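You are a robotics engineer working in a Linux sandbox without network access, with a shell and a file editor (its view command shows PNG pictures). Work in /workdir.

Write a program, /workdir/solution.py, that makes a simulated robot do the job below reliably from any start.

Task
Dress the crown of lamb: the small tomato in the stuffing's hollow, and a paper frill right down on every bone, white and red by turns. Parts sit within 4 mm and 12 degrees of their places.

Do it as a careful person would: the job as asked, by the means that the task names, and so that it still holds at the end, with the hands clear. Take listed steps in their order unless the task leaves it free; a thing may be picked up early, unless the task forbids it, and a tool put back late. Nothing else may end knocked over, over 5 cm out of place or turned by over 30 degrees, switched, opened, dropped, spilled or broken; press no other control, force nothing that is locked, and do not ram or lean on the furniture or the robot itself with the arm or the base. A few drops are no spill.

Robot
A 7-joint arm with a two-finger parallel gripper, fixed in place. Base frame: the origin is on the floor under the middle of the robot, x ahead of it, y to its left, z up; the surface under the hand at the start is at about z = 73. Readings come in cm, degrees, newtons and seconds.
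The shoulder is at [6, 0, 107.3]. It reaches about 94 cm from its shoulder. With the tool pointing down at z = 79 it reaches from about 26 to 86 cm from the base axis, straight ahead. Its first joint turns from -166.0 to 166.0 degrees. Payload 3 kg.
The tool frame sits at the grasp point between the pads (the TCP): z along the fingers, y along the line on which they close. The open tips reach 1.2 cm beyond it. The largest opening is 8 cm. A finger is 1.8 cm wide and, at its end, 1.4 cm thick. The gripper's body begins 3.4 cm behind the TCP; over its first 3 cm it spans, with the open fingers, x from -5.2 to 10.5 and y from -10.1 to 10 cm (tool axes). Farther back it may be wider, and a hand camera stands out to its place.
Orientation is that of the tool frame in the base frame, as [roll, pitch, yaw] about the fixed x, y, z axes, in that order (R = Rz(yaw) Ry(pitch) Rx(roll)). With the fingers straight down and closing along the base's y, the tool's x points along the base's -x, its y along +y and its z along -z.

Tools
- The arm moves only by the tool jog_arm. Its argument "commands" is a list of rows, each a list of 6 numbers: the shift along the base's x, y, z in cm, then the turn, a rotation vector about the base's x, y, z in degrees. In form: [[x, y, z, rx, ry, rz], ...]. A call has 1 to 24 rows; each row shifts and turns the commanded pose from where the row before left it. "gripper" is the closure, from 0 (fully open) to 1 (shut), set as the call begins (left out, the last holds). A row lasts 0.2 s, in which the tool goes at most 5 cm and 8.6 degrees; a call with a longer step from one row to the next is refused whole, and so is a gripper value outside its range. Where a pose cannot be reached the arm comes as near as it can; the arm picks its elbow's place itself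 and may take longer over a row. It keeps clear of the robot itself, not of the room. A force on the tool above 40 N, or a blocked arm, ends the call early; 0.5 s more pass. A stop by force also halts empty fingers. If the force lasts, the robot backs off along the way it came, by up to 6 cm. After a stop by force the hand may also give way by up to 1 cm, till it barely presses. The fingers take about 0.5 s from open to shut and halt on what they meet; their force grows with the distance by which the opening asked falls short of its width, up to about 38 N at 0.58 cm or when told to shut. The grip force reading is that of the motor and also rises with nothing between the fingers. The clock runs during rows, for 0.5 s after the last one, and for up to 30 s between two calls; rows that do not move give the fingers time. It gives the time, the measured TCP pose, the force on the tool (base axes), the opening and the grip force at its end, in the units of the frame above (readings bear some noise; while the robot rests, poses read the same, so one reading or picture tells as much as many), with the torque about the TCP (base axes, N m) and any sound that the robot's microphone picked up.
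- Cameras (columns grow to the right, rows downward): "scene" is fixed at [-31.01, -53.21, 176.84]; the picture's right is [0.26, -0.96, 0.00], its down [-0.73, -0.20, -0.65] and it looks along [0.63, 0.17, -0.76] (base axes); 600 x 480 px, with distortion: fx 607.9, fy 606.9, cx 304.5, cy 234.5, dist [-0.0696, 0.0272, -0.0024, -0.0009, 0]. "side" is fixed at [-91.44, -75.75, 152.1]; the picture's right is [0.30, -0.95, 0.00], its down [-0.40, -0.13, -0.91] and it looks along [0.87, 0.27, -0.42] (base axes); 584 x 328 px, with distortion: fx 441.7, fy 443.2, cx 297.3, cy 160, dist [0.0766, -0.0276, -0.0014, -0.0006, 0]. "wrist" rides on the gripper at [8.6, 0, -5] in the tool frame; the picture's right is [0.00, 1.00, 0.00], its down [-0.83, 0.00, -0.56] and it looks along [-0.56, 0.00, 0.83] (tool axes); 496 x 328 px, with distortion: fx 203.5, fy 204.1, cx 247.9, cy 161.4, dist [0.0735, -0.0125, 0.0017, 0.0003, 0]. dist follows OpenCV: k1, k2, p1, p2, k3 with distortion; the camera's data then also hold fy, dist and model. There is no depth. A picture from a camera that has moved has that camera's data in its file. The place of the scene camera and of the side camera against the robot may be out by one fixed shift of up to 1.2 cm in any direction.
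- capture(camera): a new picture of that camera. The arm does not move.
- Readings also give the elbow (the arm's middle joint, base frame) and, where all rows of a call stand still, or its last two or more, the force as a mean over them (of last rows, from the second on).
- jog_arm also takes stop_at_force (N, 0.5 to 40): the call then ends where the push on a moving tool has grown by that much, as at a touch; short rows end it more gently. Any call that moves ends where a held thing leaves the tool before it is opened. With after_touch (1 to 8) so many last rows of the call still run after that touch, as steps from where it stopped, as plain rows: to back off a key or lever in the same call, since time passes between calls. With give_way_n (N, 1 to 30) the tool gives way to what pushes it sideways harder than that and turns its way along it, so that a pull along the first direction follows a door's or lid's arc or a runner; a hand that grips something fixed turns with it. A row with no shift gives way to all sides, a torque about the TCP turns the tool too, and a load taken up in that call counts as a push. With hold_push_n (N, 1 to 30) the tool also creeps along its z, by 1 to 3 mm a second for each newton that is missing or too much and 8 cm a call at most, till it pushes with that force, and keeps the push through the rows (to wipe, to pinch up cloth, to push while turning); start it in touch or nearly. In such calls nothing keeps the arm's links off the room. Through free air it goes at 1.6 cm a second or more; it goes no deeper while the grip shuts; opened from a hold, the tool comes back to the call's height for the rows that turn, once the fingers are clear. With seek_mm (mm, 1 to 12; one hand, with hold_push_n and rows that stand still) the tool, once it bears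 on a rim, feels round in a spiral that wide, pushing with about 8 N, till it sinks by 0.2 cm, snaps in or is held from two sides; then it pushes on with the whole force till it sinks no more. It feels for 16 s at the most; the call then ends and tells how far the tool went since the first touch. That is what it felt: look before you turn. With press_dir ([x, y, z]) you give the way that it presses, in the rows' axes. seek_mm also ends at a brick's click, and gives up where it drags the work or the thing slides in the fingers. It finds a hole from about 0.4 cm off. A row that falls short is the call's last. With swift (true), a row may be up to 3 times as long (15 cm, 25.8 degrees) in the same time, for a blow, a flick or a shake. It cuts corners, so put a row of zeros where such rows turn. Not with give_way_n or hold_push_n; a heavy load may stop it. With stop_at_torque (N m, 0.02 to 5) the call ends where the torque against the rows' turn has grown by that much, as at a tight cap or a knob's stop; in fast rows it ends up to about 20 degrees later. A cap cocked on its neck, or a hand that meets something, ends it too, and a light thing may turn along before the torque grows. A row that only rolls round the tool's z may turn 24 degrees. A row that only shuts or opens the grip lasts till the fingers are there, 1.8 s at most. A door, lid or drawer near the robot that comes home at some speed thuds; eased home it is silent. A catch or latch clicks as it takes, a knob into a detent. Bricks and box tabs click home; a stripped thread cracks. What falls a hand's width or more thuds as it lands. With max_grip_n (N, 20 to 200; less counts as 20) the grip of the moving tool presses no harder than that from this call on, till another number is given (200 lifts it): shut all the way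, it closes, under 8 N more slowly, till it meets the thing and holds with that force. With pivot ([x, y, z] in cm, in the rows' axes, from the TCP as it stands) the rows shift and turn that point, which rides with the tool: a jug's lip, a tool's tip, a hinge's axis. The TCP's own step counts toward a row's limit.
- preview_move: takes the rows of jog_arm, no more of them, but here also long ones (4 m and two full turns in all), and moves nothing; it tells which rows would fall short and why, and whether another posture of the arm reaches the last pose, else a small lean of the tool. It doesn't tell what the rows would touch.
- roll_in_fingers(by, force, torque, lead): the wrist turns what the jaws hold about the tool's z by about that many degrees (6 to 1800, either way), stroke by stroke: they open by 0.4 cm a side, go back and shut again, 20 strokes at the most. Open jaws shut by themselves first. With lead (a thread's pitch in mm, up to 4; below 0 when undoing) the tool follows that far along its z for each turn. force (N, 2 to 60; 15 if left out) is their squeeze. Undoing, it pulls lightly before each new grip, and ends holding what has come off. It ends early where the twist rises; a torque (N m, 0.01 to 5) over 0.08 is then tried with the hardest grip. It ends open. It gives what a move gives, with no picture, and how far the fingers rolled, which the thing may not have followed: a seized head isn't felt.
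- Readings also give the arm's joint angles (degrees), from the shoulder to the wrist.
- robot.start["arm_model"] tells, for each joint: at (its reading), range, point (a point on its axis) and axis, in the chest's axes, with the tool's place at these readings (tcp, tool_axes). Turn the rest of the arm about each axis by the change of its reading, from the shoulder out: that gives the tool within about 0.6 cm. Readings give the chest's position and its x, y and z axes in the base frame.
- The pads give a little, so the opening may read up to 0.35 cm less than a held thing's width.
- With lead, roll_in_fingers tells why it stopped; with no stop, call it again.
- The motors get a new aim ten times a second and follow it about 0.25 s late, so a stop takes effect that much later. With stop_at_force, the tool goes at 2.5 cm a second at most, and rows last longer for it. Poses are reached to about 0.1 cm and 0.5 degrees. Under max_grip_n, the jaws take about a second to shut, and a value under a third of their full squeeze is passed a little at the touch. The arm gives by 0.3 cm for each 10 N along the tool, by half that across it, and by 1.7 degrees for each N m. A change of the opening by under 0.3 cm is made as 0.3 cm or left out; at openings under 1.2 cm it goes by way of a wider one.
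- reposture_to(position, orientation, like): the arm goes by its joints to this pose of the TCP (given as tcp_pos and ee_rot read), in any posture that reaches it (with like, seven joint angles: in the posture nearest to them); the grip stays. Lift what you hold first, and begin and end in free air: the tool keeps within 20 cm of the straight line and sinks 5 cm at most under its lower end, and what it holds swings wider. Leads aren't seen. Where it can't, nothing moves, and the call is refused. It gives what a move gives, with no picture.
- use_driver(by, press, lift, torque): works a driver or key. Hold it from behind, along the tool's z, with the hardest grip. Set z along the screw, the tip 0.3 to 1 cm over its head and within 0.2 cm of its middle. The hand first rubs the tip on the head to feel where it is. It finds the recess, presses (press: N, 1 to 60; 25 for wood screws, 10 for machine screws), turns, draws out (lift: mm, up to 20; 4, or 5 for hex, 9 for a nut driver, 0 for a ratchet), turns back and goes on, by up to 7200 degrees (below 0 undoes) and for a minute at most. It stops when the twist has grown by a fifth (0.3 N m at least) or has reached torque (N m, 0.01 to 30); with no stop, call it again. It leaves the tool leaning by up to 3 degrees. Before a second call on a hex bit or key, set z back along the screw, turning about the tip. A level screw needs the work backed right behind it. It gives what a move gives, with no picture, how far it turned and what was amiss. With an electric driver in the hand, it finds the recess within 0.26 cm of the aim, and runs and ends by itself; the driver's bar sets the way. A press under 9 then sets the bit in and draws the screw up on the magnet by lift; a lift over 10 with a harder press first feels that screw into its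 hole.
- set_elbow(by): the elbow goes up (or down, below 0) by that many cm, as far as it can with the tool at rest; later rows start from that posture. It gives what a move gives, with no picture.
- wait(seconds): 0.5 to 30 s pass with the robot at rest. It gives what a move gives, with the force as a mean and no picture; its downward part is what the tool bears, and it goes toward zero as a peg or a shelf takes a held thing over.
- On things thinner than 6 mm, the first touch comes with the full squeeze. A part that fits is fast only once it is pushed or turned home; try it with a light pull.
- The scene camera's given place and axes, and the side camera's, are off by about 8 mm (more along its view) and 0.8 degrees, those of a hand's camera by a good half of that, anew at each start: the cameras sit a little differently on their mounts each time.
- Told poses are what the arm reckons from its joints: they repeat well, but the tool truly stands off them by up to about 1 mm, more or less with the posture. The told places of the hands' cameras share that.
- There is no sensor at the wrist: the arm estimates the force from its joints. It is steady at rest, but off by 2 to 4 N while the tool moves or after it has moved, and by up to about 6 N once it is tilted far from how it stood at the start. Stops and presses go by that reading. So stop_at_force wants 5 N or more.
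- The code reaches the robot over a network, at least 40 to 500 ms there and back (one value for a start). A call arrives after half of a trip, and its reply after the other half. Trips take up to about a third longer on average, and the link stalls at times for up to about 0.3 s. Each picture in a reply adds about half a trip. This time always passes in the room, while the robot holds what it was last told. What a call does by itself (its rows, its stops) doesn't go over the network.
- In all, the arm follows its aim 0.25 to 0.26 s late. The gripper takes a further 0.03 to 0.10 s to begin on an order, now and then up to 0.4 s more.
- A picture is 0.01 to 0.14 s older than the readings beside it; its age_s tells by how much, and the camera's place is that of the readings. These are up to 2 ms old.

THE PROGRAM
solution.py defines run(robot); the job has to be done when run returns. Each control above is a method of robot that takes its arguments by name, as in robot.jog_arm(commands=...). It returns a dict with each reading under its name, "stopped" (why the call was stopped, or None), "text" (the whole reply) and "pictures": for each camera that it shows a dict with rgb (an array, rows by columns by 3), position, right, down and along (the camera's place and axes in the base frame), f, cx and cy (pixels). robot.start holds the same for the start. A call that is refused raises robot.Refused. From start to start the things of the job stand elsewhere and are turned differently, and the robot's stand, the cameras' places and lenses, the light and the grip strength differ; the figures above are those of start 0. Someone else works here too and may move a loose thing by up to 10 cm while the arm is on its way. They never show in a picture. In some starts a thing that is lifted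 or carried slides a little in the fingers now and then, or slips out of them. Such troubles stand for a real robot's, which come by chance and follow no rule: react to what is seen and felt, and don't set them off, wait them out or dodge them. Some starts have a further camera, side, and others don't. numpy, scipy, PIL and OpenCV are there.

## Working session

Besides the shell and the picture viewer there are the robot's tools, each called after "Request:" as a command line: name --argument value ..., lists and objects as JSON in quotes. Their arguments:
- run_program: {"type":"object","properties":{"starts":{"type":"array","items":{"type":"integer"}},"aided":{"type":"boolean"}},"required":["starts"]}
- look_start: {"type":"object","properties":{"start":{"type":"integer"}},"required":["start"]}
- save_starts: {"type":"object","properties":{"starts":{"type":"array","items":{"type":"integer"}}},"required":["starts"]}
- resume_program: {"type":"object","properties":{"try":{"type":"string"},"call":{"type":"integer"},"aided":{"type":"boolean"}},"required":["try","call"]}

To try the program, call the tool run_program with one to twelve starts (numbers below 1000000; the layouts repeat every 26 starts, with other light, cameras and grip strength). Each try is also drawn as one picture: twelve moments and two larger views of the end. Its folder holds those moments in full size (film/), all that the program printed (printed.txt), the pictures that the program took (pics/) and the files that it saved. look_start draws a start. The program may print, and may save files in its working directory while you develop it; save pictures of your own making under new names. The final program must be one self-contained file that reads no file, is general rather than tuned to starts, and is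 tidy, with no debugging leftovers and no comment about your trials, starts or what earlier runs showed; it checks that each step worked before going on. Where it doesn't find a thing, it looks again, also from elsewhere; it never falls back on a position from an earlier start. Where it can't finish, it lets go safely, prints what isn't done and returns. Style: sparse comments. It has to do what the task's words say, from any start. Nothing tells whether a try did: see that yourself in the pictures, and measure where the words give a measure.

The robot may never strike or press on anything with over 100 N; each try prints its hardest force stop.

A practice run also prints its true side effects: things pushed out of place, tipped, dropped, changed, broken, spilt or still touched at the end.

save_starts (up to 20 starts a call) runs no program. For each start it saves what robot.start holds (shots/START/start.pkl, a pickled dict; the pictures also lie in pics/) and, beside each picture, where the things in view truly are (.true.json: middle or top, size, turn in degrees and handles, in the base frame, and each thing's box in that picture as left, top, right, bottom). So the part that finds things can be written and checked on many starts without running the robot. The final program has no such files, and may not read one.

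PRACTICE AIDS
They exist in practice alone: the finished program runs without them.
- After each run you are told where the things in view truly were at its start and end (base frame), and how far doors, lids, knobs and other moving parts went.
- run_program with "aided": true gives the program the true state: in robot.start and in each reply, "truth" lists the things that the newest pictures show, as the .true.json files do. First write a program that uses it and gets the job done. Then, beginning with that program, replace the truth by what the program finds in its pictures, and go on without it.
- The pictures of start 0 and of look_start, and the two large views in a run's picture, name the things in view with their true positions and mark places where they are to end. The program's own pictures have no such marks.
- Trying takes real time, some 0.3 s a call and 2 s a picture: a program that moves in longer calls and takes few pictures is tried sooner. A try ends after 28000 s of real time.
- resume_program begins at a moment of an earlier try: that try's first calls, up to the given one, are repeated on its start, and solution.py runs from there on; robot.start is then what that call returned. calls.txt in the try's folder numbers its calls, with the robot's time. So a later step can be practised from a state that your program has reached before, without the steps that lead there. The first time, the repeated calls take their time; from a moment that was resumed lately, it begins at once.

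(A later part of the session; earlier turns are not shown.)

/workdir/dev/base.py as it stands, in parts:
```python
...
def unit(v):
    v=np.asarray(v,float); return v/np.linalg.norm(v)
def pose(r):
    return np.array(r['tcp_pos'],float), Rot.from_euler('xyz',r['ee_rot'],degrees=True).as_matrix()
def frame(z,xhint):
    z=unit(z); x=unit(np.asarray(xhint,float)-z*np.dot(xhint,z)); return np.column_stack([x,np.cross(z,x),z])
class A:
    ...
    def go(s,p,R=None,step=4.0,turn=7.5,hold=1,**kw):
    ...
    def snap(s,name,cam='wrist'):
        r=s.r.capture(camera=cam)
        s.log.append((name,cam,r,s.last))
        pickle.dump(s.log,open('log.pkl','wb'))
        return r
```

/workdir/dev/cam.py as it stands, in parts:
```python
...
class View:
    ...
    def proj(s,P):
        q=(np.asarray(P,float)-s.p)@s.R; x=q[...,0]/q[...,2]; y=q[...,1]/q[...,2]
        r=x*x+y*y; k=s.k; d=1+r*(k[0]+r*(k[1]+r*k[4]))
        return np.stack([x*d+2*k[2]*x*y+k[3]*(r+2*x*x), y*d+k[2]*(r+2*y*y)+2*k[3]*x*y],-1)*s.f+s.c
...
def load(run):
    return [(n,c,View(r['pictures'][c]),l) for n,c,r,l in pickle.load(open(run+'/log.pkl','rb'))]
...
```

View /workdir/v/a.png

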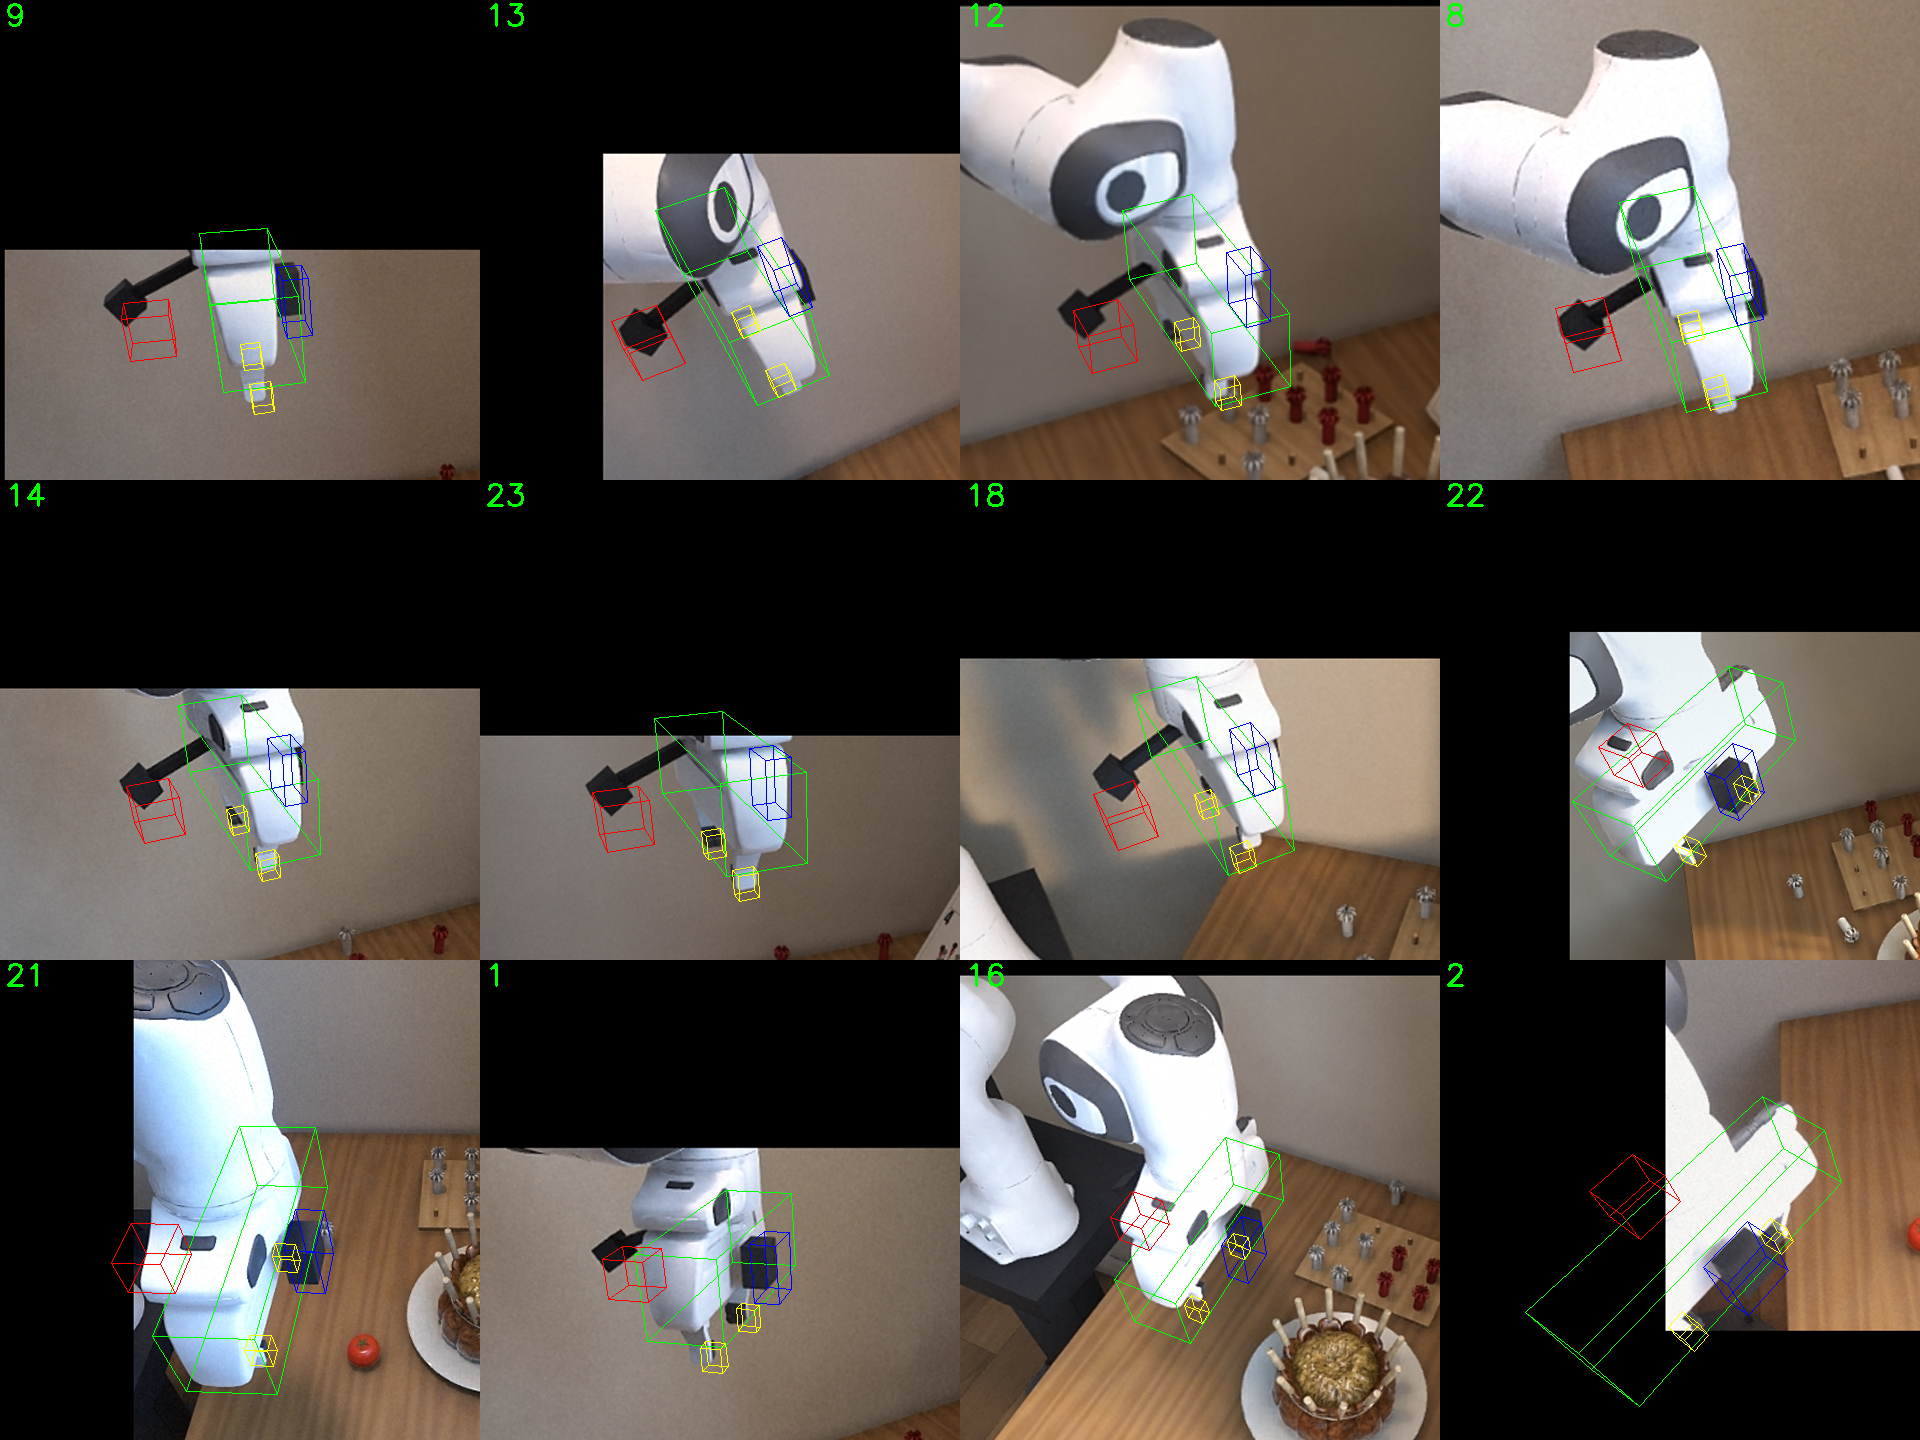

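```bash
cd /workdir; cat dev/base.py > solution.py; cat >> solution.py <<'E'
def run(robot):
    a=A(robot)
    c=robot.start['pictures']['scene']; cp=np.array(c['position']); al=np.array(c['along']); dn=np.array(c['down']); rt=np.array(c['right'])
    print(cp,al)
    view=unit(al-0.18*dn)
    mid=cp+view*52
    z=unit(np.array([0,0,-1.])-view*(-view[2]))
    p=mid+z*9
    print(p,z)
    for ang in (0,-45,-90,-180,90,45):
        R=frame(z,np.cross(view,z)*(1 if np.cross(view,z)[0]<0 else -1))@Rot.from_euler('z',ang,degrees=True).as_matrix()
        if ang==90:
            a.go(p,frame(z,np.cross(view,z)*(1 if np.cross(view,z)[0]<0 else -1))@Rot.from_euler('z',-45,degrees=True).as_matrix())
        a.go(p,R,gripper=.5); a.snap('h%d'%ang,'scene')
E
python3 - <<'E'
import pickle,numpy as np
for s in range(40):
    c=pickle.load(open(f'/workdir/shots/{s}/start.pkl','rb'))['pictures']['scene']
    v=c['along']-.18*c['down']; v/=np.linalg.norm(v)
    print(s,c['position'],v.round(2),(c['position']+52*v).round(0))
E
```

```text
0 [-31.01 -53.21 176.84] [ 0.75  0.2  -0.63] [  8. -43. 144.]
1 [ 52.88 -24.04 135.3 ] [-0.18  0.9  -0.39] [ 44.  23. 115.]
2 [ 74.55  -0.64 154.14] [-0.42  0.69 -0.59] [ 53.  35. 124.]
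3 [ 58.86 -52.77 164.57] [-0.2   0.86 -0.47] [ 49.  -8. 140.]
4 [ 46.99 -28.73 167.82] [-0.18  0.81 -0.56] [ 37.  13. 139.]
5 [ 93.85 -72.78 180.8 ] [-0.39  0.82 -0.42] [ 74. -30. 159.]
6 [102.62 -23.98 147.08] [-0.69  0.4  -0.6 ] [ 67.  -3. 116.]
7 [ 27.76 -41.39 143.18] [ 0.47  0.74 -0.48] [ 52.  -3. 118.]
8 [ 30.8  -51.09 166.06] [ 0.33  0.78 -0.54] [ 48. -11. 138.]
9 [ 35.64 -55.95 137.68] [ 0.22  0.85 -0.47] [ 47. -12. 113.]
10 [ 66.3  -54.24 217.01] [-0.27  0.72 -0.64] [ 52. -17. 184.]
11 [-23.39 -63.08 153.05] [ 0.62  0.68 -0.38] [  9. -28. 133.]
12 [ 17.64 -66.92 166.21] [ 0.36  0.78 -0.52] [ 36. -27. 139.]
13 [ 23.65 -22.85 155.43] [ 0.39  0.61 -0.69] [ 44.   9. 120.]
14 [ 29.51 -39.26 147.19] [ 0.34  0.76 -0.56] [ 47.   0. 118.]
15 [ 67.45 -55.63 143.68] [-0.01  0.82 -0.57] [ 67. -13. 114.]
16 [ 79.62 -44.21 157.37] [-0.28  0.66 -0.7 ] [ 65. -10. 121.]
17 [ 58.2  -19.27 143.92] [-0.18  0.85 -0.5 ] [ 49.  25. 118.]
18 [ 20.48 -80.11 154.14] [ 0.38  0.64 -0.67] [ 40. -47. 119.]
19 [ 65.39 -34.73 173.19] [-0.22  0.78 -0.58] [ 54.   6. 143.]
20 [ 31.25 -35.09 134.23] [ 0.05  0.95 -0.31] [ 34.  14. 118.]
21 [ 59.81 -52.66 152.84] [-0.02  0.83 -0.56] [ 59. -10. 124.]
22 [ 67.27   9.2  152.94] [-0.31  0.65 -0.7 ] [ 51.  43. 117.]
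23 [ 28.37 -57.92 136.61] [ 0.35  0.83 -0.44] [ 46. -15. 114.]
24 [ 32.99 -34.12 156.72] [ 0.29  0.63 -0.72] [ 48.  -1. 119.]
25 [ 24.   -36.53 159.71] [ 0.36  0.62 -0.7 ] [ 43.  -4. 123.]
26 [-22.7  -32.72 134.97] [ 0.89  0.03 -0.45] [ 24. -31. 112.]
27 [ 90.06  22.09 155.04] [-0.64  0.35 -0.68] [ 57.  41. 120.]
28 [ 36.9  -16.66 132.29] [-0.01  0.92 -0.4 ] [ 36.  31. 111.]
29 [ 48.92 -37.67 183.53] [-0.13  0.76 -0.63] [ 42.   2. 151.]
30 [ 99.59  38.7  132.38] [-0.89  0.22 -0.39] [ 53.  50. 112.]
31 [ 81.8  -38.33 162.9 ] [-0.41  0.79 -0.47] [ 61.   3. 139.]
32 [ 30.88 -55.46 143.12] [ 0.25  0.81 -0.53] [ 44. -13. 116.]
33 [ 40.06 -32.19 154.36] [ 0.37  0.67 -0.64] [ 60.   3. 121.]
34 [ 77.45 -15.7  151.91] [-0.24  0.7  -0.67] [ 65.  21. 117.]
35 [ 15.06 -50.86 132.28] [ 0.45  0.8  -0.4 ] [ 39.  -9. 111.]
36 [ 83.63  64.87 156.66] [-0.7  -0.18 -0.69] [ 47.  56. 121.]
37 [ 26.9  -55.3  134.43] [ 0.36  0.81 -0.45] [ 46. -13. 111.]
38 [103.03 -15.94 154.7 ] [-0.59  0.46 -0.66] [ 72.   8. 120.]
39 [ 37.03 -34.12 152.32] [ 0.23  0.72 -0.65] [ 49.   3. 118.]
```

Request:
run_program --starts '[23]'

```text
start 23: the program ran to its end; ended at 21 s after 13 calls; force stops 0; side effects: none; picture: runs/007_start23/film.png
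truly, at the start (base frame, cm): paper frill middle [56.1, 27.7, 76.4], turned 90.0 degrees; paper frill middle [62.9, 35.5, 75.4], turned 67.0 degrees; paper frill middle [56.1, 22.1, 76.4], turned 90.0 degrees; paper frill middle [67.7, 22.2, 76.4], turned 90.0 degrees; paper frill middle [46.5, 6.6, 75.4], turned 44.0 degrees; paper frill middle [68.2, 15.4, 76.4], turned -164.0 degrees; paper frill middle [54.9, 33.9, 75.4], turned -103.0 degrees; paper frill middle [80.0, 32.8, 75.4], turned -170.0 degrees; paper frill middle [61.9, 22.2, 76.4], turned 90.0 degrees; paper frill middle [73.5, 22.2, 76.4], turned 90.0 degrees; paper frill middle [62.1, 11.7, 75.0], turned -2.0 degrees; paper frill middle [73.5, 16.6, 76.4], turned 90.0 degrees; small tomato middle [62.7, -21.3, 74.8], turned 101.0 degrees; lamb crown roast middle [64.5, -3.0, 80.5], turned -90.0 degrees; serving platter middle [64.5, -3.0, 74.0], turned 90.0 degrees
truly, at the end (base frame, cm): paper frill middle [56.1, 27.7, 76.4], turned 90.0 degrees; paper frill middle [62.9, 35.5, 75.4], turned 67.0 degrees; paper frill middle [56.1, 22.1, 76.4], turned 90.0 degrees; paper frill middle [67.7, 22.2, 76.4], turned 90.0 degrees; paper frill middle [46.5, 6.6, 75.4], turned 44.0 degrees; paper frill middle [68.2, 15.4, 76.4], turned -164.0 degrees; paper frill middle [54.9, 33.9, 75.4], turned -103.0 degrees; paper frill middle [80.0, 32.8, 75.4], turned -170.0 degrees; paper frill middle [61.9, 22.2, 76.4], turned 90.0 degrees; paper frill middle [73.5, 22.2, 76.4], turned 90.0 degrees; paper frill middle [62.1, 11.7, 75.0], turned -2.0 degrees; paper frill middle [73.5, 16.6, 76.4], turned 90.0 degrees; small tomato middle [62.7, -21.3, 74.8], turned 101.0 degrees; drip cup middle [53.7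, -31.1, 74.8], turned 90.0 degrees; drip cup middle [61.3, -31.1, 74.8], turned 90.0 degrees; lamb crown roast middle [64.5, -3.0, 80.5], turned -90.0 degrees
[ 28.37 -57.92 136.61] [ 0.3127  0.7441 -0.5904]
[ 44.95217041 -18.46038939 105.73977559] [-0.16971535 -0.40386158 -0.89893967]
go [ 44.95 -18.46 105.74] err [ 0.02 -0.01  0.02] [ 0.07 -0.03  0.09] None q [-17.7, -17.3, 1.7, 140.5, -28.6, 63.1, 21.2] F [0.3, -1.6, -0.7] gap 4.0 0.0 t 1.8 []
go [ 44.95 -18.46 105.74] err [-0.02 -0.05  0.02] [ 0.17  0.12 -0.13] None q [-12.7, -17.2, -3.1, 140.3, -29.8, 63.9, -22.8] F [0.2, -2.3, -0.9] gap 4.0 0.0 t 4.2 []
go [ 44.95 -18.46 105.74] err [-0.   -0.04  0.02] [ 0.17 -0.07  0.19] None q [-7.8, -17.4, -7.7, 140.3, -31.2, 64.3, -66.9] F [0.1, -1.6, -1.1] gap 4.0 0.0 t 6.3 []
go [ 44.95 -18.46 105.74] err [ 0.02 -0.04 -0.02] [-0.02  0.01 -0.11] None q [1.8, -17.8, -16.7, 139.9, -34.0, 65.9, -154.4] F [0.5, -0.9, -0.7] gap 4.0 0.1 t 9.6 []
go [ 44.95 -18.46 105.74] err [ 0.03 -0.04  0.05] [ 0.03 -0.04  0.04] None q [-12.3, -17.3, -3.4, 140.3, -30.1, 63.8, -22.6] F [0.3, -1.2, -0.9] gap 4.0 0.0 t 14.2 []
go [ 44.95 -18.46 105.74] err [ 0.02 -0.04  0.06] [ 0.07 -0.03 -0.11] None q [-26.9, -17.6, 10.4, 140.7, -25.9, 62.0, 109.1] F [-0.1, -1.5, -1.3] gap 4.0 0.0 t 18.6 []
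go [ 44.95 -18.46 105.74] err [-0.   -0.04  0.02] [ 0.26 -0.21  0.04] None q [-21.7, -17.5, 5.3, 140.7, -27.3, 62.3, 65.2] F [-0.2, -1.4, -1.3] gap 4.0 0.1 t 20.7 []
```

```bash
cd /workdir; cat > t4.py <<'E'
import sys; sys.path.insert(0,'dev')
from cam import *
from base import pose
L=load('runs/007_start23'); ims=[]
for i,ax in((0,0),(2,1),(3,0),(4,1)):
    n,c,v,l=L[i]; p,R=pose(l); res=.04
    U,W=np.meshgrid(np.arange(-16,16,res),np.arange(-26,4,res))
    P=np.zeros(U.shape+(3,)); P[...,ax]=U; P[...,2]=W
    uv=v.proj(P@R.T+p).astype('f4'); im=cv2.remap(v.rgb[:,:,::-1].copy(),uv[...,0],uv[...,1],cv2.INTER_CUBIC)
    o=im.copy()
    for x in range(-16,16,2): cv2.line(o,(int((x+16)/res),0),(int((x+16)/res),999),(0,160,0),1); cv2.putText(im,str(x),(int((x+16)/res),10),0,.4,(0,255,0))
    for z in range(-26,4,2): cv2.line(o,(0,int((z+26)/res)),(999,int((z+26)/res)),(0,160,0),1); cv2.putText(im,str(z),(0,int((z+26)/res)),0,.4,(0,255,0))
    print(n,((v.p-p)@R).round(1))
    ims.append(cv2.addWeighted(im,.7,o,.3,0))
cv2.imwrite('v/a.png',np.vstack([np.hstack(ims[:2]),np.hstack(ims[2:])]))
E
python3 t4.py
```

```text
h0 [  0.1 -52.   -9.1]
h-90 [51.9  0.2 -9.2]
h-180 [ 0. 52. -9.]
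h90 [-51.9   0.   -9. ]
```

View /workdir/v/a.png

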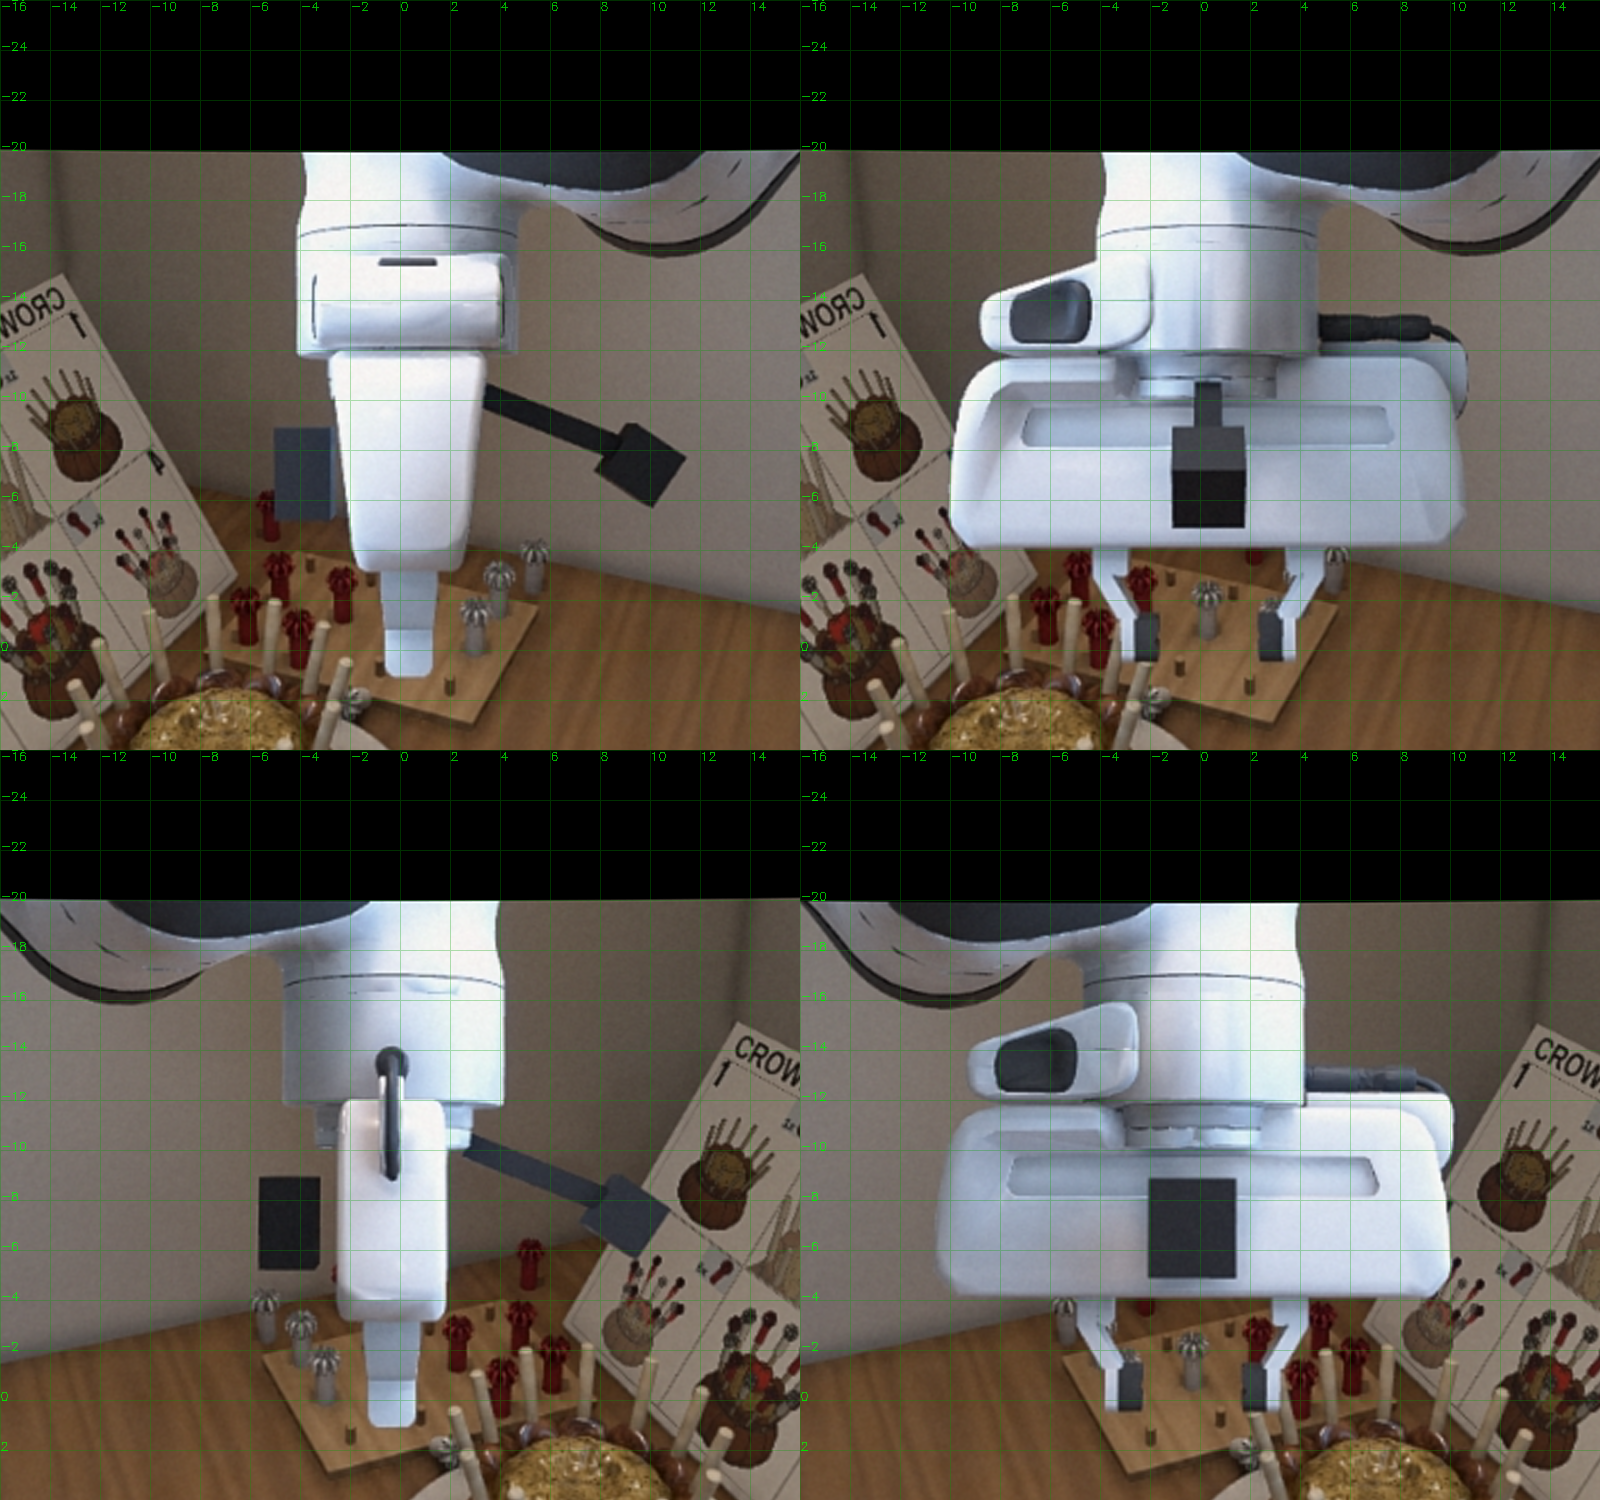

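Request:
save_starts --starts '[40,41,42,43,44,45,46,47,48,49,50,51,52,54,55,71,72,73,76,78]'

```text
shots/40: start.pkl, pics/000_scene.true.json, pics/000_wrist.true.json, pics/000_side.true.json
shots/41: start.pkl, pics/000_scene.true.json, pics/000_wrist.true.json, pics/000_side.true.json
shots/42: start.pkl, pics/000_scene.true.json, pics/000_wrist.true.json, pics/000_side.true.json
shots/43: start.pkl, pics/000_scene.true.json, pics/000_wrist.true.json, pics/000_side.true.json
shots/44: start.pkl, pics/000_scene.true.json, pics/000_wrist.true.json, pics/000_side.true.json
shots/45: start.pkl, pics/000_scene.true.json, pics/000_wrist.true.json, pics/000_side.true.json
shots/46: start.pkl, pics/000_scene.true.json, pics/000_wrist.true.json, pics/000_side.true.json
shots/47: start.pkl, pics/000_scene.true.json, pics/000_wrist.true.json, pics/000_side.true.json
shots/48: start.pkl, pics/000_scene.true.json, pics/000_wrist.true.json, pics/000_side.true.json
shots/49: start.pkl, pics/000_scene.true.json, pics/000_wrist.true.json, pics/000_side.true.json
shots/50: start.pkl, pics/000_scene.true.json, pics/000_wrist.true.json, pics/000_side.true.json
shots/51: start.pkl, pics/000_scene.true.json, pics/000_wrist.true.json, pics/000_side.true.json
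shots/52: start.pkl, pics/000_scene.true.json, pics/000_wrist.true.json, pics/000_side.true.json
shots/54: start.pkl, pics/000_scene.true.json, pics/000_wrist.true.json, pics/000_side.true.json
shots/55: start.pkl, pics/000_scene.true.json, pics/000_wrist.true.json, pics/000_side.true.json
shots/71: start.pkl, pics/000_scene.true.json, pics/000_wrist.true.json, pics/000_side.true.json
shots/72: start.pkl, pics/000_scene.true.json, pics/000_wrist.true.json, pics/000_side.true.json
shots/73: start.pkl, pics/000_scene.true.json, pics/000_wrist.true.json, pics/000_side.true.json
shots/76: start.pkl, pics/000_scene.true.json, pics/000_wrist.true.json, pics/000_side.true.json
shots/78: start.pkl, pics/000_scene.true.json, pics/000_wrist.true.json, pics/000_side.true.json
```

```bash
cd /workdir; cat > lay.py <<'E'
import json,numpy as np,glob,os
def layouts():
    L={}
    for d in sorted(glob.glob('/workdir/shots/*'),key=lambda d:int(os.path.basename(d))):
        s=int(os.path.basename(d)); l=L.setdefault(s%26,{})
        for c in ['scene','side','wrist']:
            f=f'{d}/pics/000_{c}.true.json'
            if not os.path.exists(f): continue
            T=json.load(open(f))['things']
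            fr=[t for t in T if t['name']=='paper frill']
            if len(fr)>len(l.get('frills',[])): l['frills']=fr
            for t in T:
                if t['name'] not in('paper frill',): l.setdefault(t['name'],t)
    return L
if __name__=='__main__':
  for s,l in sorted(layouts().items()):
    c=l.get('lamb crown roast')
    if not c: print(s,'no crown',list(l)); continue
    a=np.radians(c['yaw']+90); M=np.array([[np.cos(a),np.sin(a)],[-np.sin(a),np.cos(a)]]); C=np.array(c['centre'][:2])
    f=lambda p:(M@(np.array(p[:2])-C)).round(1).tolist()
    print(s,'shoulder',f([6,0]),'yaw',c['yaw']+90,'tom',f(l['small tomato']['centre']),'board',(f(l['frill board']['centre']),l['frill board']['yaw']-c['yaw']) if 'frill board' in l else '', 'card',(f(l['crown roast leaflet']['centre']),l['crown roast leaflet']['yaw']-c['yaw']) if 'crown roast leaflet' in l else '')
    o=[]
    for t in l['frills']:
        r=np.hypot(t['centre'][0]-6,t['centre'][1]); q=f(t['centre'])
        if r>78 or q[1]>35 or t['tilt'] or np.hypot(*q)<17.5 or q[0]>12: o.append(f"{q} z{t['centre'][2]} r{r:.0f}"+(f" TILT{t['tilt']}" if t['tilt'] else ''))
    print('     ','; '.join(o))
E
python3 lay.py
```

```text
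0 shoulder [-60.2, 7.2] yaw -45.0 tom [-19.2, -11.7] board ([-1.0, 25.0], 0.0) card 
      [13.6, 35.0] z75.4 r79
1 shoulder [-65.3, -1.2] yaw 45.0 tom [3.0, -19.4] board ([-1.0, 25.0], 0.0) card 
      [14.8, 30.4] z75.4 r86; [13.9, 20.3] z75.4 r82; [-6.2, 15.7] z75.4 r61
2 no crown ['frills', 'small tomato', 'drip cup']
3 no crown ['frills', 'small tomato', 'drip cup']
4 shoulder [-65.3, -11.2] yaw 45.0 tom [-17.2, -15.8] board  card 
      [1.9, 30.6] z76.4 r79; [-0.1, 38.0] z75.4 r82; [7.7, 25.0] z76.4 r81; [7.7, 19.4] z76.4 r79
5 shoulder [-65.3, -1.2] yaw 45.0 tom [-1.8, -19.9] board ([-3.5, 24.3], 2.0) card 
      [5.9, 38.3] z75.4 r81; [14.3, 35.8] z75.4 r88
6 shoulder [-58.5, 3.0] yaw 0.0 tom [-14.5, -18.2] board ([-1.0, 25.0], 0.0) card 
      [4.1, 37.4] z75.4 r71; [13.2, 22.1] z74.1 r74 TILT83
7 shoulder [-68.5, -7.0] yaw 0.0 tom [-1.0, -20.7] board ([-1.0, 25.0], 0.0) card 
      [1.9, 30.6] z76.4 r80; [-4.0, 37.2] z75.4 r78; [6.9, 38.2] z75.4 r88; [13.5, 24.6] z75.4 r88; [7.7, 19.4] z76.4 r81
8 shoulder [-58.5, -17.0] yaw 0.0 tom [-17.6, -6.8] board ([0.5, 28.4], -6.0) card 
      [4.0, 33.6] z76.4 r80; [9.8, 33.0] z76.4 r85; [9.2, 27.4] z76.4 r81; [-6.6, 18.1] z74.1 r63 TILT83
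9 shoulder [-58.5, 3.0] yaw 0.0 tom [-18.9, -10.6] board  card 
      [3.9, 37.1] z75.4 r71
10 shoulder [-65.3, -6.3] yaw 45.0 tom [-19.1, -13.3] board  card 
      [-0.4, 35.1] z76.4 r77; [-8.6, 35.1] z76.4 r70; [7.8, 34.9] z76.4 r84; [5.4, 29.6] z76.4 r79; [0.6, 16.8] z75.4 r70; [7.4, 22.7] z76.4 r78
11 shoulder [-58.5, 3.0] yaw 0.0 tom [-17.4, -16.0] board  card 
      [-4.9, 38.0] z75.4 r64
12 shoulder [-58.5, -7.0] yaw 0.0 tom [-13.0, -18.6] board ([-0.6, 27.0], 17.0) card 
      [10.5, 40.4] z74.1 r84 TILT83; [0.8, 16.2] z74.1 r64 TILT83
13 shoulder [-58.5, -7.0] yaw 0.0 tom [-18.1, -12.9] board ([-1.0, 25.0], 0.0) card 
      [12.7, 34.7] z75.4 r83; [-3.4, 17.0] z76.4 r60
14 shoulder [-58.5, -7.0] yaw 0.0 tom [-1.2, -20.2] board ([-3.7, 24.4], -2.0) card 
      [1.0, 38.0] z75.4 r75; [14.5, 32.3] z75.4 r83
15 shoulder [-58.5, 3.0] yaw 0.0 tom [-7.8, -19.7] board  card 
      [-10.7, 13.9] z74.1 r49 TILT83; [6.1, 38.4] z75.4 r74
16 shoulder [-58.5, 8.0] yaw 0.0 tom [-8.6, -19.6] board ([-2.5, 24.3], -2.0) card 
      [5.6, 36.9] z75.4 r70; [-5.2, 38.6] z75.4 r61; [13.1, 35.8] z75.4 r77
17 shoulder [-70.2, 3.7] yaw 45.0 tom [-9.1, -18.5] board ([-2.6, 25.7], 0.0) card 
      [11.9, 35.5] z75.4 r88; [12.0, 28.6] z75.4 r86; [6.2, 20.2] z76.4 r78
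18 shoulder [-60.2, 2.3] yaw -45.0 tom [-21.0, -15.1] board ([-1.0, 25.0], 0.0) card 
      [-7.2, 36.8] z75.4 r63
19 shoulder [-65.3, -1.2] yaw 45.0 tom [-15.8, -17.3] board ([-1.8, 26.4], 3.0) card 
      [16.5, 29.3] z75.4 r87
20 shoulder [-65.3, 3.7] yaw 45.0 tom [4.2, -20.0] board  card 
      [-13.4, 36.9] z75.4 r62; [-3.9, 36.1] z75.4 r69
21 no crown ['frills', 'small tomato', 'drip cup', 'frill board']
22 shoulder [-70.3, -1.3] yaw 45.0 tom [-19.7, -14.5] board  card 
      [1.8, 30.5] z76.4 r79; [-14.6, 13.2] z74.1 r58 TILT83; [-3.3, 37.1] z75.4 r77; [6.2, 25.9] z76.4 r81; [-3.9, 17.0] z76.4 r69; [7.6, 19.4] z76.4 r81
23 shoulder [-58.5, 3.0] yaw 0.0 tom [-1.8, -18.3] board  card 
      [-1.6, 38.5] z75.4 r67; [-9.6, 36.9] z75.4 r60; [15.5, 35.8] z75.4 r81; [-2.4, 14.7] z75.0 r57 TILT59
24 shoulder [-58.5, -2.0] yaw 0.0 tom [-14.7, -20.0] board  card 
      [1.1, 37.4] z75.4 r71; [12.6, 16.6] z74.1 r73 TILT83
25 shoulder [-58.5, 3.0] yaw 0.0 tom [-9.1, -19.7] board ([-0.7, 25.0], -2.0) card 
      [3.0, 37.4] z75.4 r70; [-6.6, 13.5] z74.1 r53 TILT83; [-7.6, 37.9] z75.4 r62; [8.4, 37.9] z75.4 r75
```

```bash
cd /workdir; mkdir -p src; cat > src/a_geom.py <<'E'
"""Dress a crown of lamb: the tomato into the hollow, then white and red frills on alternate bones.

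Lengths are in cm and angles in degrees, in the base frame unless said otherwise.
"""
import cv2
import numpy as np
from scipy import ndimage as ndi
from scipy.optimize import least_squares, minimize
from scipy.spatial.transform import Rotation

TABLE = 73.0
UP = np.array([0.0, 0.0, 1.0])

# Sizes of the things; heights are over the table.
PLATTER_RADIUS, PLATTER_RIM = 13.0, 2.0
BONE_RING, BONE_TOP, BONE_LEAN, BONE_RADIUS = 8.35, 14.32, 16.0, 0.46
FRILL_LENGTH, TUBE_RADIUS, HEAD_RADIUS, HEAD_AT, SEAT_DEPTH = 4.8, 0.78, 1.28, 4.0, 3.05
TOMATO_RADIUS, TOMATO_MIDDLE, HOLLOW = 2.25, 1.8, 9.1
BOARD_HALF, BOARD_TOP, PEG_TOP = np.array([11.5, 8.25]), 1.0, 2.6
PEG_GRID = np.array([[x, y] for x in (-8.7, -2.9, 2.9, 8.7) for y in (-5.6, 0.0, 5.6)])


class Trouble(Exception):
    """A step could not be done."""


def norm(v):
    return np.sqrt(np.einsum('...i,...i', v, v))


def unit(v):
    v = np.asarray(v, float)
    return v / np.maximum(norm(v), 1e-9)[..., None]


def level(azimuth):
    a = np.radians(azimuth)
    return np.stack([np.cos(a), np.sin(a), np.zeros_like(a)], -1)


def bearing(v):
    return np.degrees(np.arctan2(v[..., 1], v[..., 0]))


def wrap(angle):
    return (angle + 180) % 360 - 180


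def turn(rotvec):
    rotvec = np.asarray(rotvec, float)
    flat = Rotation.from_rotvec(rotvec.reshape(-1, 3), degrees=True).as_matrix()
    return flat.reshape(rotvec.shape + (3,))


def turn_between(start, end):
    """Rotation vector that takes one orientation to another."""
    delta = end @ np.swapaxes(start, -1, -2)
    flat = Rotation.from_matrix(delta.reshape(-1, 3, 3)).as_rotvec(degrees=True)
    return flat.reshape(delta.shape[:-1])


def frame(z, x_hint):
    z, x = np.broadcast_arrays(unit(z), np.asarray(x_hint, float))
    x = unit(x - z * (x * z).sum(-1, keepdims=True))
    return np.stack([x, np.cross(z, x), z], -1)


def square_to(axis, angles):
    """Unit vectors at right angles to an axis."""
    axes = frame(axis, UP if abs(axis[2]) < 0.9 else [1.0, 0.0, 0.0])
    return level(angles) @ axes.T
E
cat > src/b_view.py <<'E'


def sample(image, uv):
    """Bilinear look-up at pixel coordinates of any shape."""
    flat = np.asarray(uv, np.float32).reshape(-1, 2)
    count = len(flat)
    flat = np.pad(flat, ((0, -count % 1024), (0, 0))).reshape(-1, 1024, 2)
    out = cv2.remap(image, flat, None, cv2.INTER_LINEAR, borderMode=cv2.BORDER_REPLICATE)
    return out.reshape((-1,) + image.shape[2:])[:count].reshape(np.shape(uv)[:-1] + image.shape[2:])


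def blur(image, sigma):
    return cv2.GaussianBlur(np.asarray(image, np.float32), (0, 0), sigma)


class View:
    """A picture, its camera and its colour maps."""

    def __init__(self, picture):
        self.rgb = np.asarray(picture['rgb'])[..., :3]
        self.size = np.array(self.rgb.shape[1::-1])
        self.told_at = np.array(picture['position'], float)
        axes = np.column_stack([picture['right'], picture['down'], picture['along']])
        self.told_axes = Rotation.from_matrix(axes).as_matrix()
        self.focal = np.array([picture['f'], picture.get('fy', picture['f'])], float)
        self.middle = np.array([picture['cx'], picture['cy']], float)
        self.dist = np.array(picture.get('dist', np.zeros(5)), float)
        self.correct(np.zeros(6))
        log = np.log(blur(self.rgb, 0.8) + 6)
        self.light = log.mean(-1)
        self.warm = log[..., 0] - log[..., 2]
        self.red = log[..., 0] - log[..., 1]
        self.hidden = np.zeros(self.light.shape, np.float32)

    def correct(self, mount):
        self.at = self.told_at + self.told_axes @ mount[:3]
        self.axes = self.told_axes @ turn(mount[3:])

    def project(self, points):
        local = (np.asarray(points, float) - self.at) @ self.axes
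        depth = np.maximum(local[..., 2], 0.5)
        x, y = np.clip(local[..., 0] / depth, -1.6, 1.6), np.clip(local[..., 1] / depth, -1.2, 1.2)
        k1, k2, p1, p2, k3 = self.dist
        r = x * x + y * y
        gain = 1 + r * (k1 + r * (k2 + r * k3))
        u = x * gain + 2 * p1 * x * y + p2 * (r + 2 * x * x)
        v = y * gain + p1 * (r + 2 * y * y) + 2 * p2 * x * y
        return np.where(local[..., 2:] > 0.5, np.stack([u, v], -1) * self.focal + self.middle, -99.0)

    def shows(self, uv):
        inside = (uv >= 1).all(-1) & (uv <= self.size - 2).all(-1)
        return inside & (sample(self.hidden, uv) < 0.5)

    def rays(self, uv):
        uv = np.asarray(uv, float)
        matrix = np.array([[self.focal[0], 0, self.middle[0]], [0, self.focal[1], self.middle[1]], [0, 0, 1]])
        flat = cv2.undistortPoints(uv.reshape(-1, 1, 2), matrix, self.dist).reshape(uv.shape)
        return unit(np.concatenate([flat, np.ones(uv.shape[:-1] + (1,))], -1) @ self.axes.T)

    def on_level(self, uv, height):
        rays = self.rays(uv)
        return self.at + rays * ((height - self.at[2]) / np.minimum(rays[..., 2], -1e-3))[..., None]
E
cat > src/c_crown.py <<'E'


def spot_crown(view):
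    """Rough place of the crown: a pale ring on darker wood, with brown meat and yellow stuffing in it."""
    x, y = np.meshgrid(np.arange(-30.0, 95), np.arange(-90.0, 91))
    spots = np.stack([x, y, np.full(x.shape, TABLE)], -1).reshape(-1, 3)
    spots = spots[(norm(spots[:, :2]) > 30) & (norm(spots[:, :2]) < 95)]
    spots = spots[view.shows(view.project(spots + 6 * UP))]
    if not len(spots):
        return None, 0.0
    toward = bearing(view.at - spots)[:, None]

    def ring(image, radius, height, angles):
        return sample(image, view.project(spots[:, None] + radius * level(toward + angles) + height * UP))

    front, around = np.arange(-100, 101, 12.5), np.arange(0, 360, 30)
    rim = ring(view.warm, 11.6, PLATTER_RIM, front)
    outside = ring(view.warm, 16.5, 0, front)
    meat = ring(view.warm, 7.5, 4.5, front * 0.6)
    yellow = view.warm - 2 * view.red
    stuffing = np.concatenate([ring(yellow, radius, 10, around) for radius in (1.5, 3.5)], 1)
    parts = [np.clip((outside - rim) / 0.4, -1, 1).mean(1), np.clip((meat - rim) / 0.4, -1, 1).mean(1),
             np.clip((stuffing.mean(1) - ring(yellow, 7.5, 4.5, front * 0.6).mean(1)) / 0.5, -1, 1)]
    score = np.min(parts, 0) + np.mean(parts, 0)
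    best = np.argmax(score)
    near = (score > score[best] - 0.1) & (norm(spots - spots[best]) < 4)
    return spots[near].mean(0), score[best] / 2
E
cat > build.py <<'E'
import glob,sys
def source(extra=()):
    return ''.join(open(f).read() for f in sorted(glob.glob('/workdir/src/*.py'))+list(extra))
if __name__=='__main__':
    open('/workdir/solution.py','w').write(source(sys.argv[1:]))
E
cat > lib.py <<'E'
import build as _b, pickle, glob, os, time, sys
open('/tmp/sol_lib.py','w').write(_b.source())
exec(compile(_b.source(),'/tmp/sol_lib.py','exec'))
E
cat > t5.py <<'E'
from lib import *
import lay
L=lay.layouts()
for d in sorted(glob.glob('shots/*'),key=lambda d:int(d[6:])):
    s=int(d[6:]); st=pickle.load(open(d+'/start.pkl','rb')); o=[]
    c=L[s%26].get('lamb crown roast')
    for cam in('scene','side'):
        if cam not in st['pictures']: continue
        p,sc=spot_crown(View(st['pictures'][cam]))
        o.append(f"{cam} {(p[:2]-(c['centre'][:2] if c else 0)).round(1)} {sc:.2f}")
    print(s,*o)
E
time python3 t5.py
```

```text
0 scene [ 0.5 -0.8] 0.84 side [0.1 0.6] 0.76
1 scene [-1.7  1.6] 0.81 side [-1.2  1.3] 0.74
2 scene [53.8 50.2] 0.79 side [53.5 52.4] 0.75
3 scene [55.6 44.7] 0.87 side [52.1 46.6] 0.84
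4 scene [0.8 0.4] 0.80 side [1.9 0. ] 0.74
5 scene [-1.   4.2] 0.82 side [0.3 2. ] 0.80
6 scene [-0.1  0.1] 0.67 side [1.  1.5] 0.75
7 scene [-0.4 -0.1] 0.82 side [-0.3  2.7] 0.76
8 scene [ 0.3 -1.2] 0.82 side [-0.5  1.5] 0.75
9 scene [0.5 1.6] 0.84 side [0.1 0.6] 0.78
10 scene [2.2 1.3] 0.80 side [-0.6 -0.5] 0.79
11 scene [1.8 1.9] 0.80 side [-0.2  0.7] 0.77
12 scene [-0.6  1.9] 0.79 side [-0.3  0.5] 0.72
13 scene [ 0.3 -0.2] 0.79 side [0.  0.8] 0.76
14 scene [0.2 0.1] 0.80 side [-2.5 -1.7] 0.73
15 scene [1.4 2.1] 0.76 side [-2.4  0.9] 0.75
16 scene [-1.1  1.8] 0.76 side [-1.  0.] 0.78
17 scene [-1.3  0.4] 0.80 side [-1.2 -0.3] 0.72
18 scene [0.9 1.1] 0.73 side [-1.1 -0.7] 0.72
19 scene [ 0.6 -0.9] 0.81 side [ 0.6 -1.7] 0.77
20 scene [ 1.6 -2.8] 0.71 side [0.3 0.2] 0.73
21 scene [63.2  2. ] 0.77 side [65.5  3.2] 0.78
22 scene [-0.1 -0.6] 0.84 side [-1.7  2.8] 0.80
23 scene [-0.2  1.7] 0.83 side [0.4 1.3] 0.77
24 scene [-1.6  1.1] 0.81 side [-0.8 -0.9] 0.80
25 scene [0.5 0.5] 0.80 side [ 0.5 -1.3] 0.77
26 scene [-0.3 -0.1] 0.85 side [2.7 0.6] 0.80
27 scene [-2.  -0.8] 0.80 side [-1.2  0.9] 0.80
28 scene [53.7 51. ] 0.80 side [54.3 51.6] 0.78
29 scene [57.  43.5] 0.79 side [54.7 45. ] 0.76
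30 scene [-1.9  0.2] 0.76 side [0.8 1.9] 0.79
31 scene [-1.8  0. ] 0.83 side [-0.2 -2.3] 0.76
32 scene [0.5 0.3] 0.83 side [1. 3.] 0.78
33 scene [ 0.4 -0.9] 0.76 side [1. 2.] 0.77
34 scene [-0.1  0.8] 0.73 side [-1.3  1.8] 0.73
35 scene [-0.5 -1.3] 0.80 side [ 0. -1.] 0.76
36 scene [ 0.3 -0.1] 0.72 side [1.3 0.4] 0.77
37 scene [1.3 2.6] 0.84 side [-0.1  2.1] 0.75
38 scene [-1.3 -0.8] 0.72 side [-2.5 -2. ] 0.75
39 scene [0.1 0.2] 0.78 side [-1.3  0.5] 0.72
40 scene [-0.8  1.8] 0.83 side [0.5 0.8] 0.77
41 scene [-2.8  1.3] 0.84 side [3. 5.] 0.78
42 scene [-0.2 -0.3] 0.85 side [ 1.4 -0.7] 0.76
43 scene [-1.1  0.8] 0.79 side [-0.9  0.7] 0.77
44 scene [ 0.  -0.5] 0.80 side [-1.2  0.2] 0.73
45 scene [1. 0.] 0.83 side [-2.3  2.5] 0.80
46 scene [0.3 1.2] 0.83 side [ 0.  -1.7] 0.82
47 scene [65.5  3. ] 0.83 side [66.5  1.8] 0.80
48 scene [0.2 0.4] 0.82 side [ 2.3 -1.3] 0.74
49 scene [-2.  0.] 0.77 side [ 0.5 -0.5] 0.78
50 scene [1.4 0.3] 0.80 side [ 1.3 -0.3] 0.71
51 scene [-1.8  0. ] 0.79 side [-3.2 -1.1] 0.71
52 scene [0.8 1.7] 0.84 side [-3.7  0.1] 0.79
54 scene [55.1 50.3] 0.78 side [54.5 51.7] 0.76
55 scene [53.4 43.7] 0.80 side [51.5 48.7] 0.77
71 scene [-0.9 -2.2] 0.81 side [-1.2 -1.2] 0.75
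72 scene [-0.8 -1.2] 0.80 side [-1.2 -0.2] 0.74
73 scene [64.4  2. ] 0.80 side [65.  -0.3] 0.80
76 scene [1.5 1.3] 0.77 side [-0.2 -1. ] 0.80
78 scene [0.1 2. ] 0.81 side [-0.2  1.1] 0.74
real	0m11.641s
user	0m9.214s
sys	0m2.825s
```

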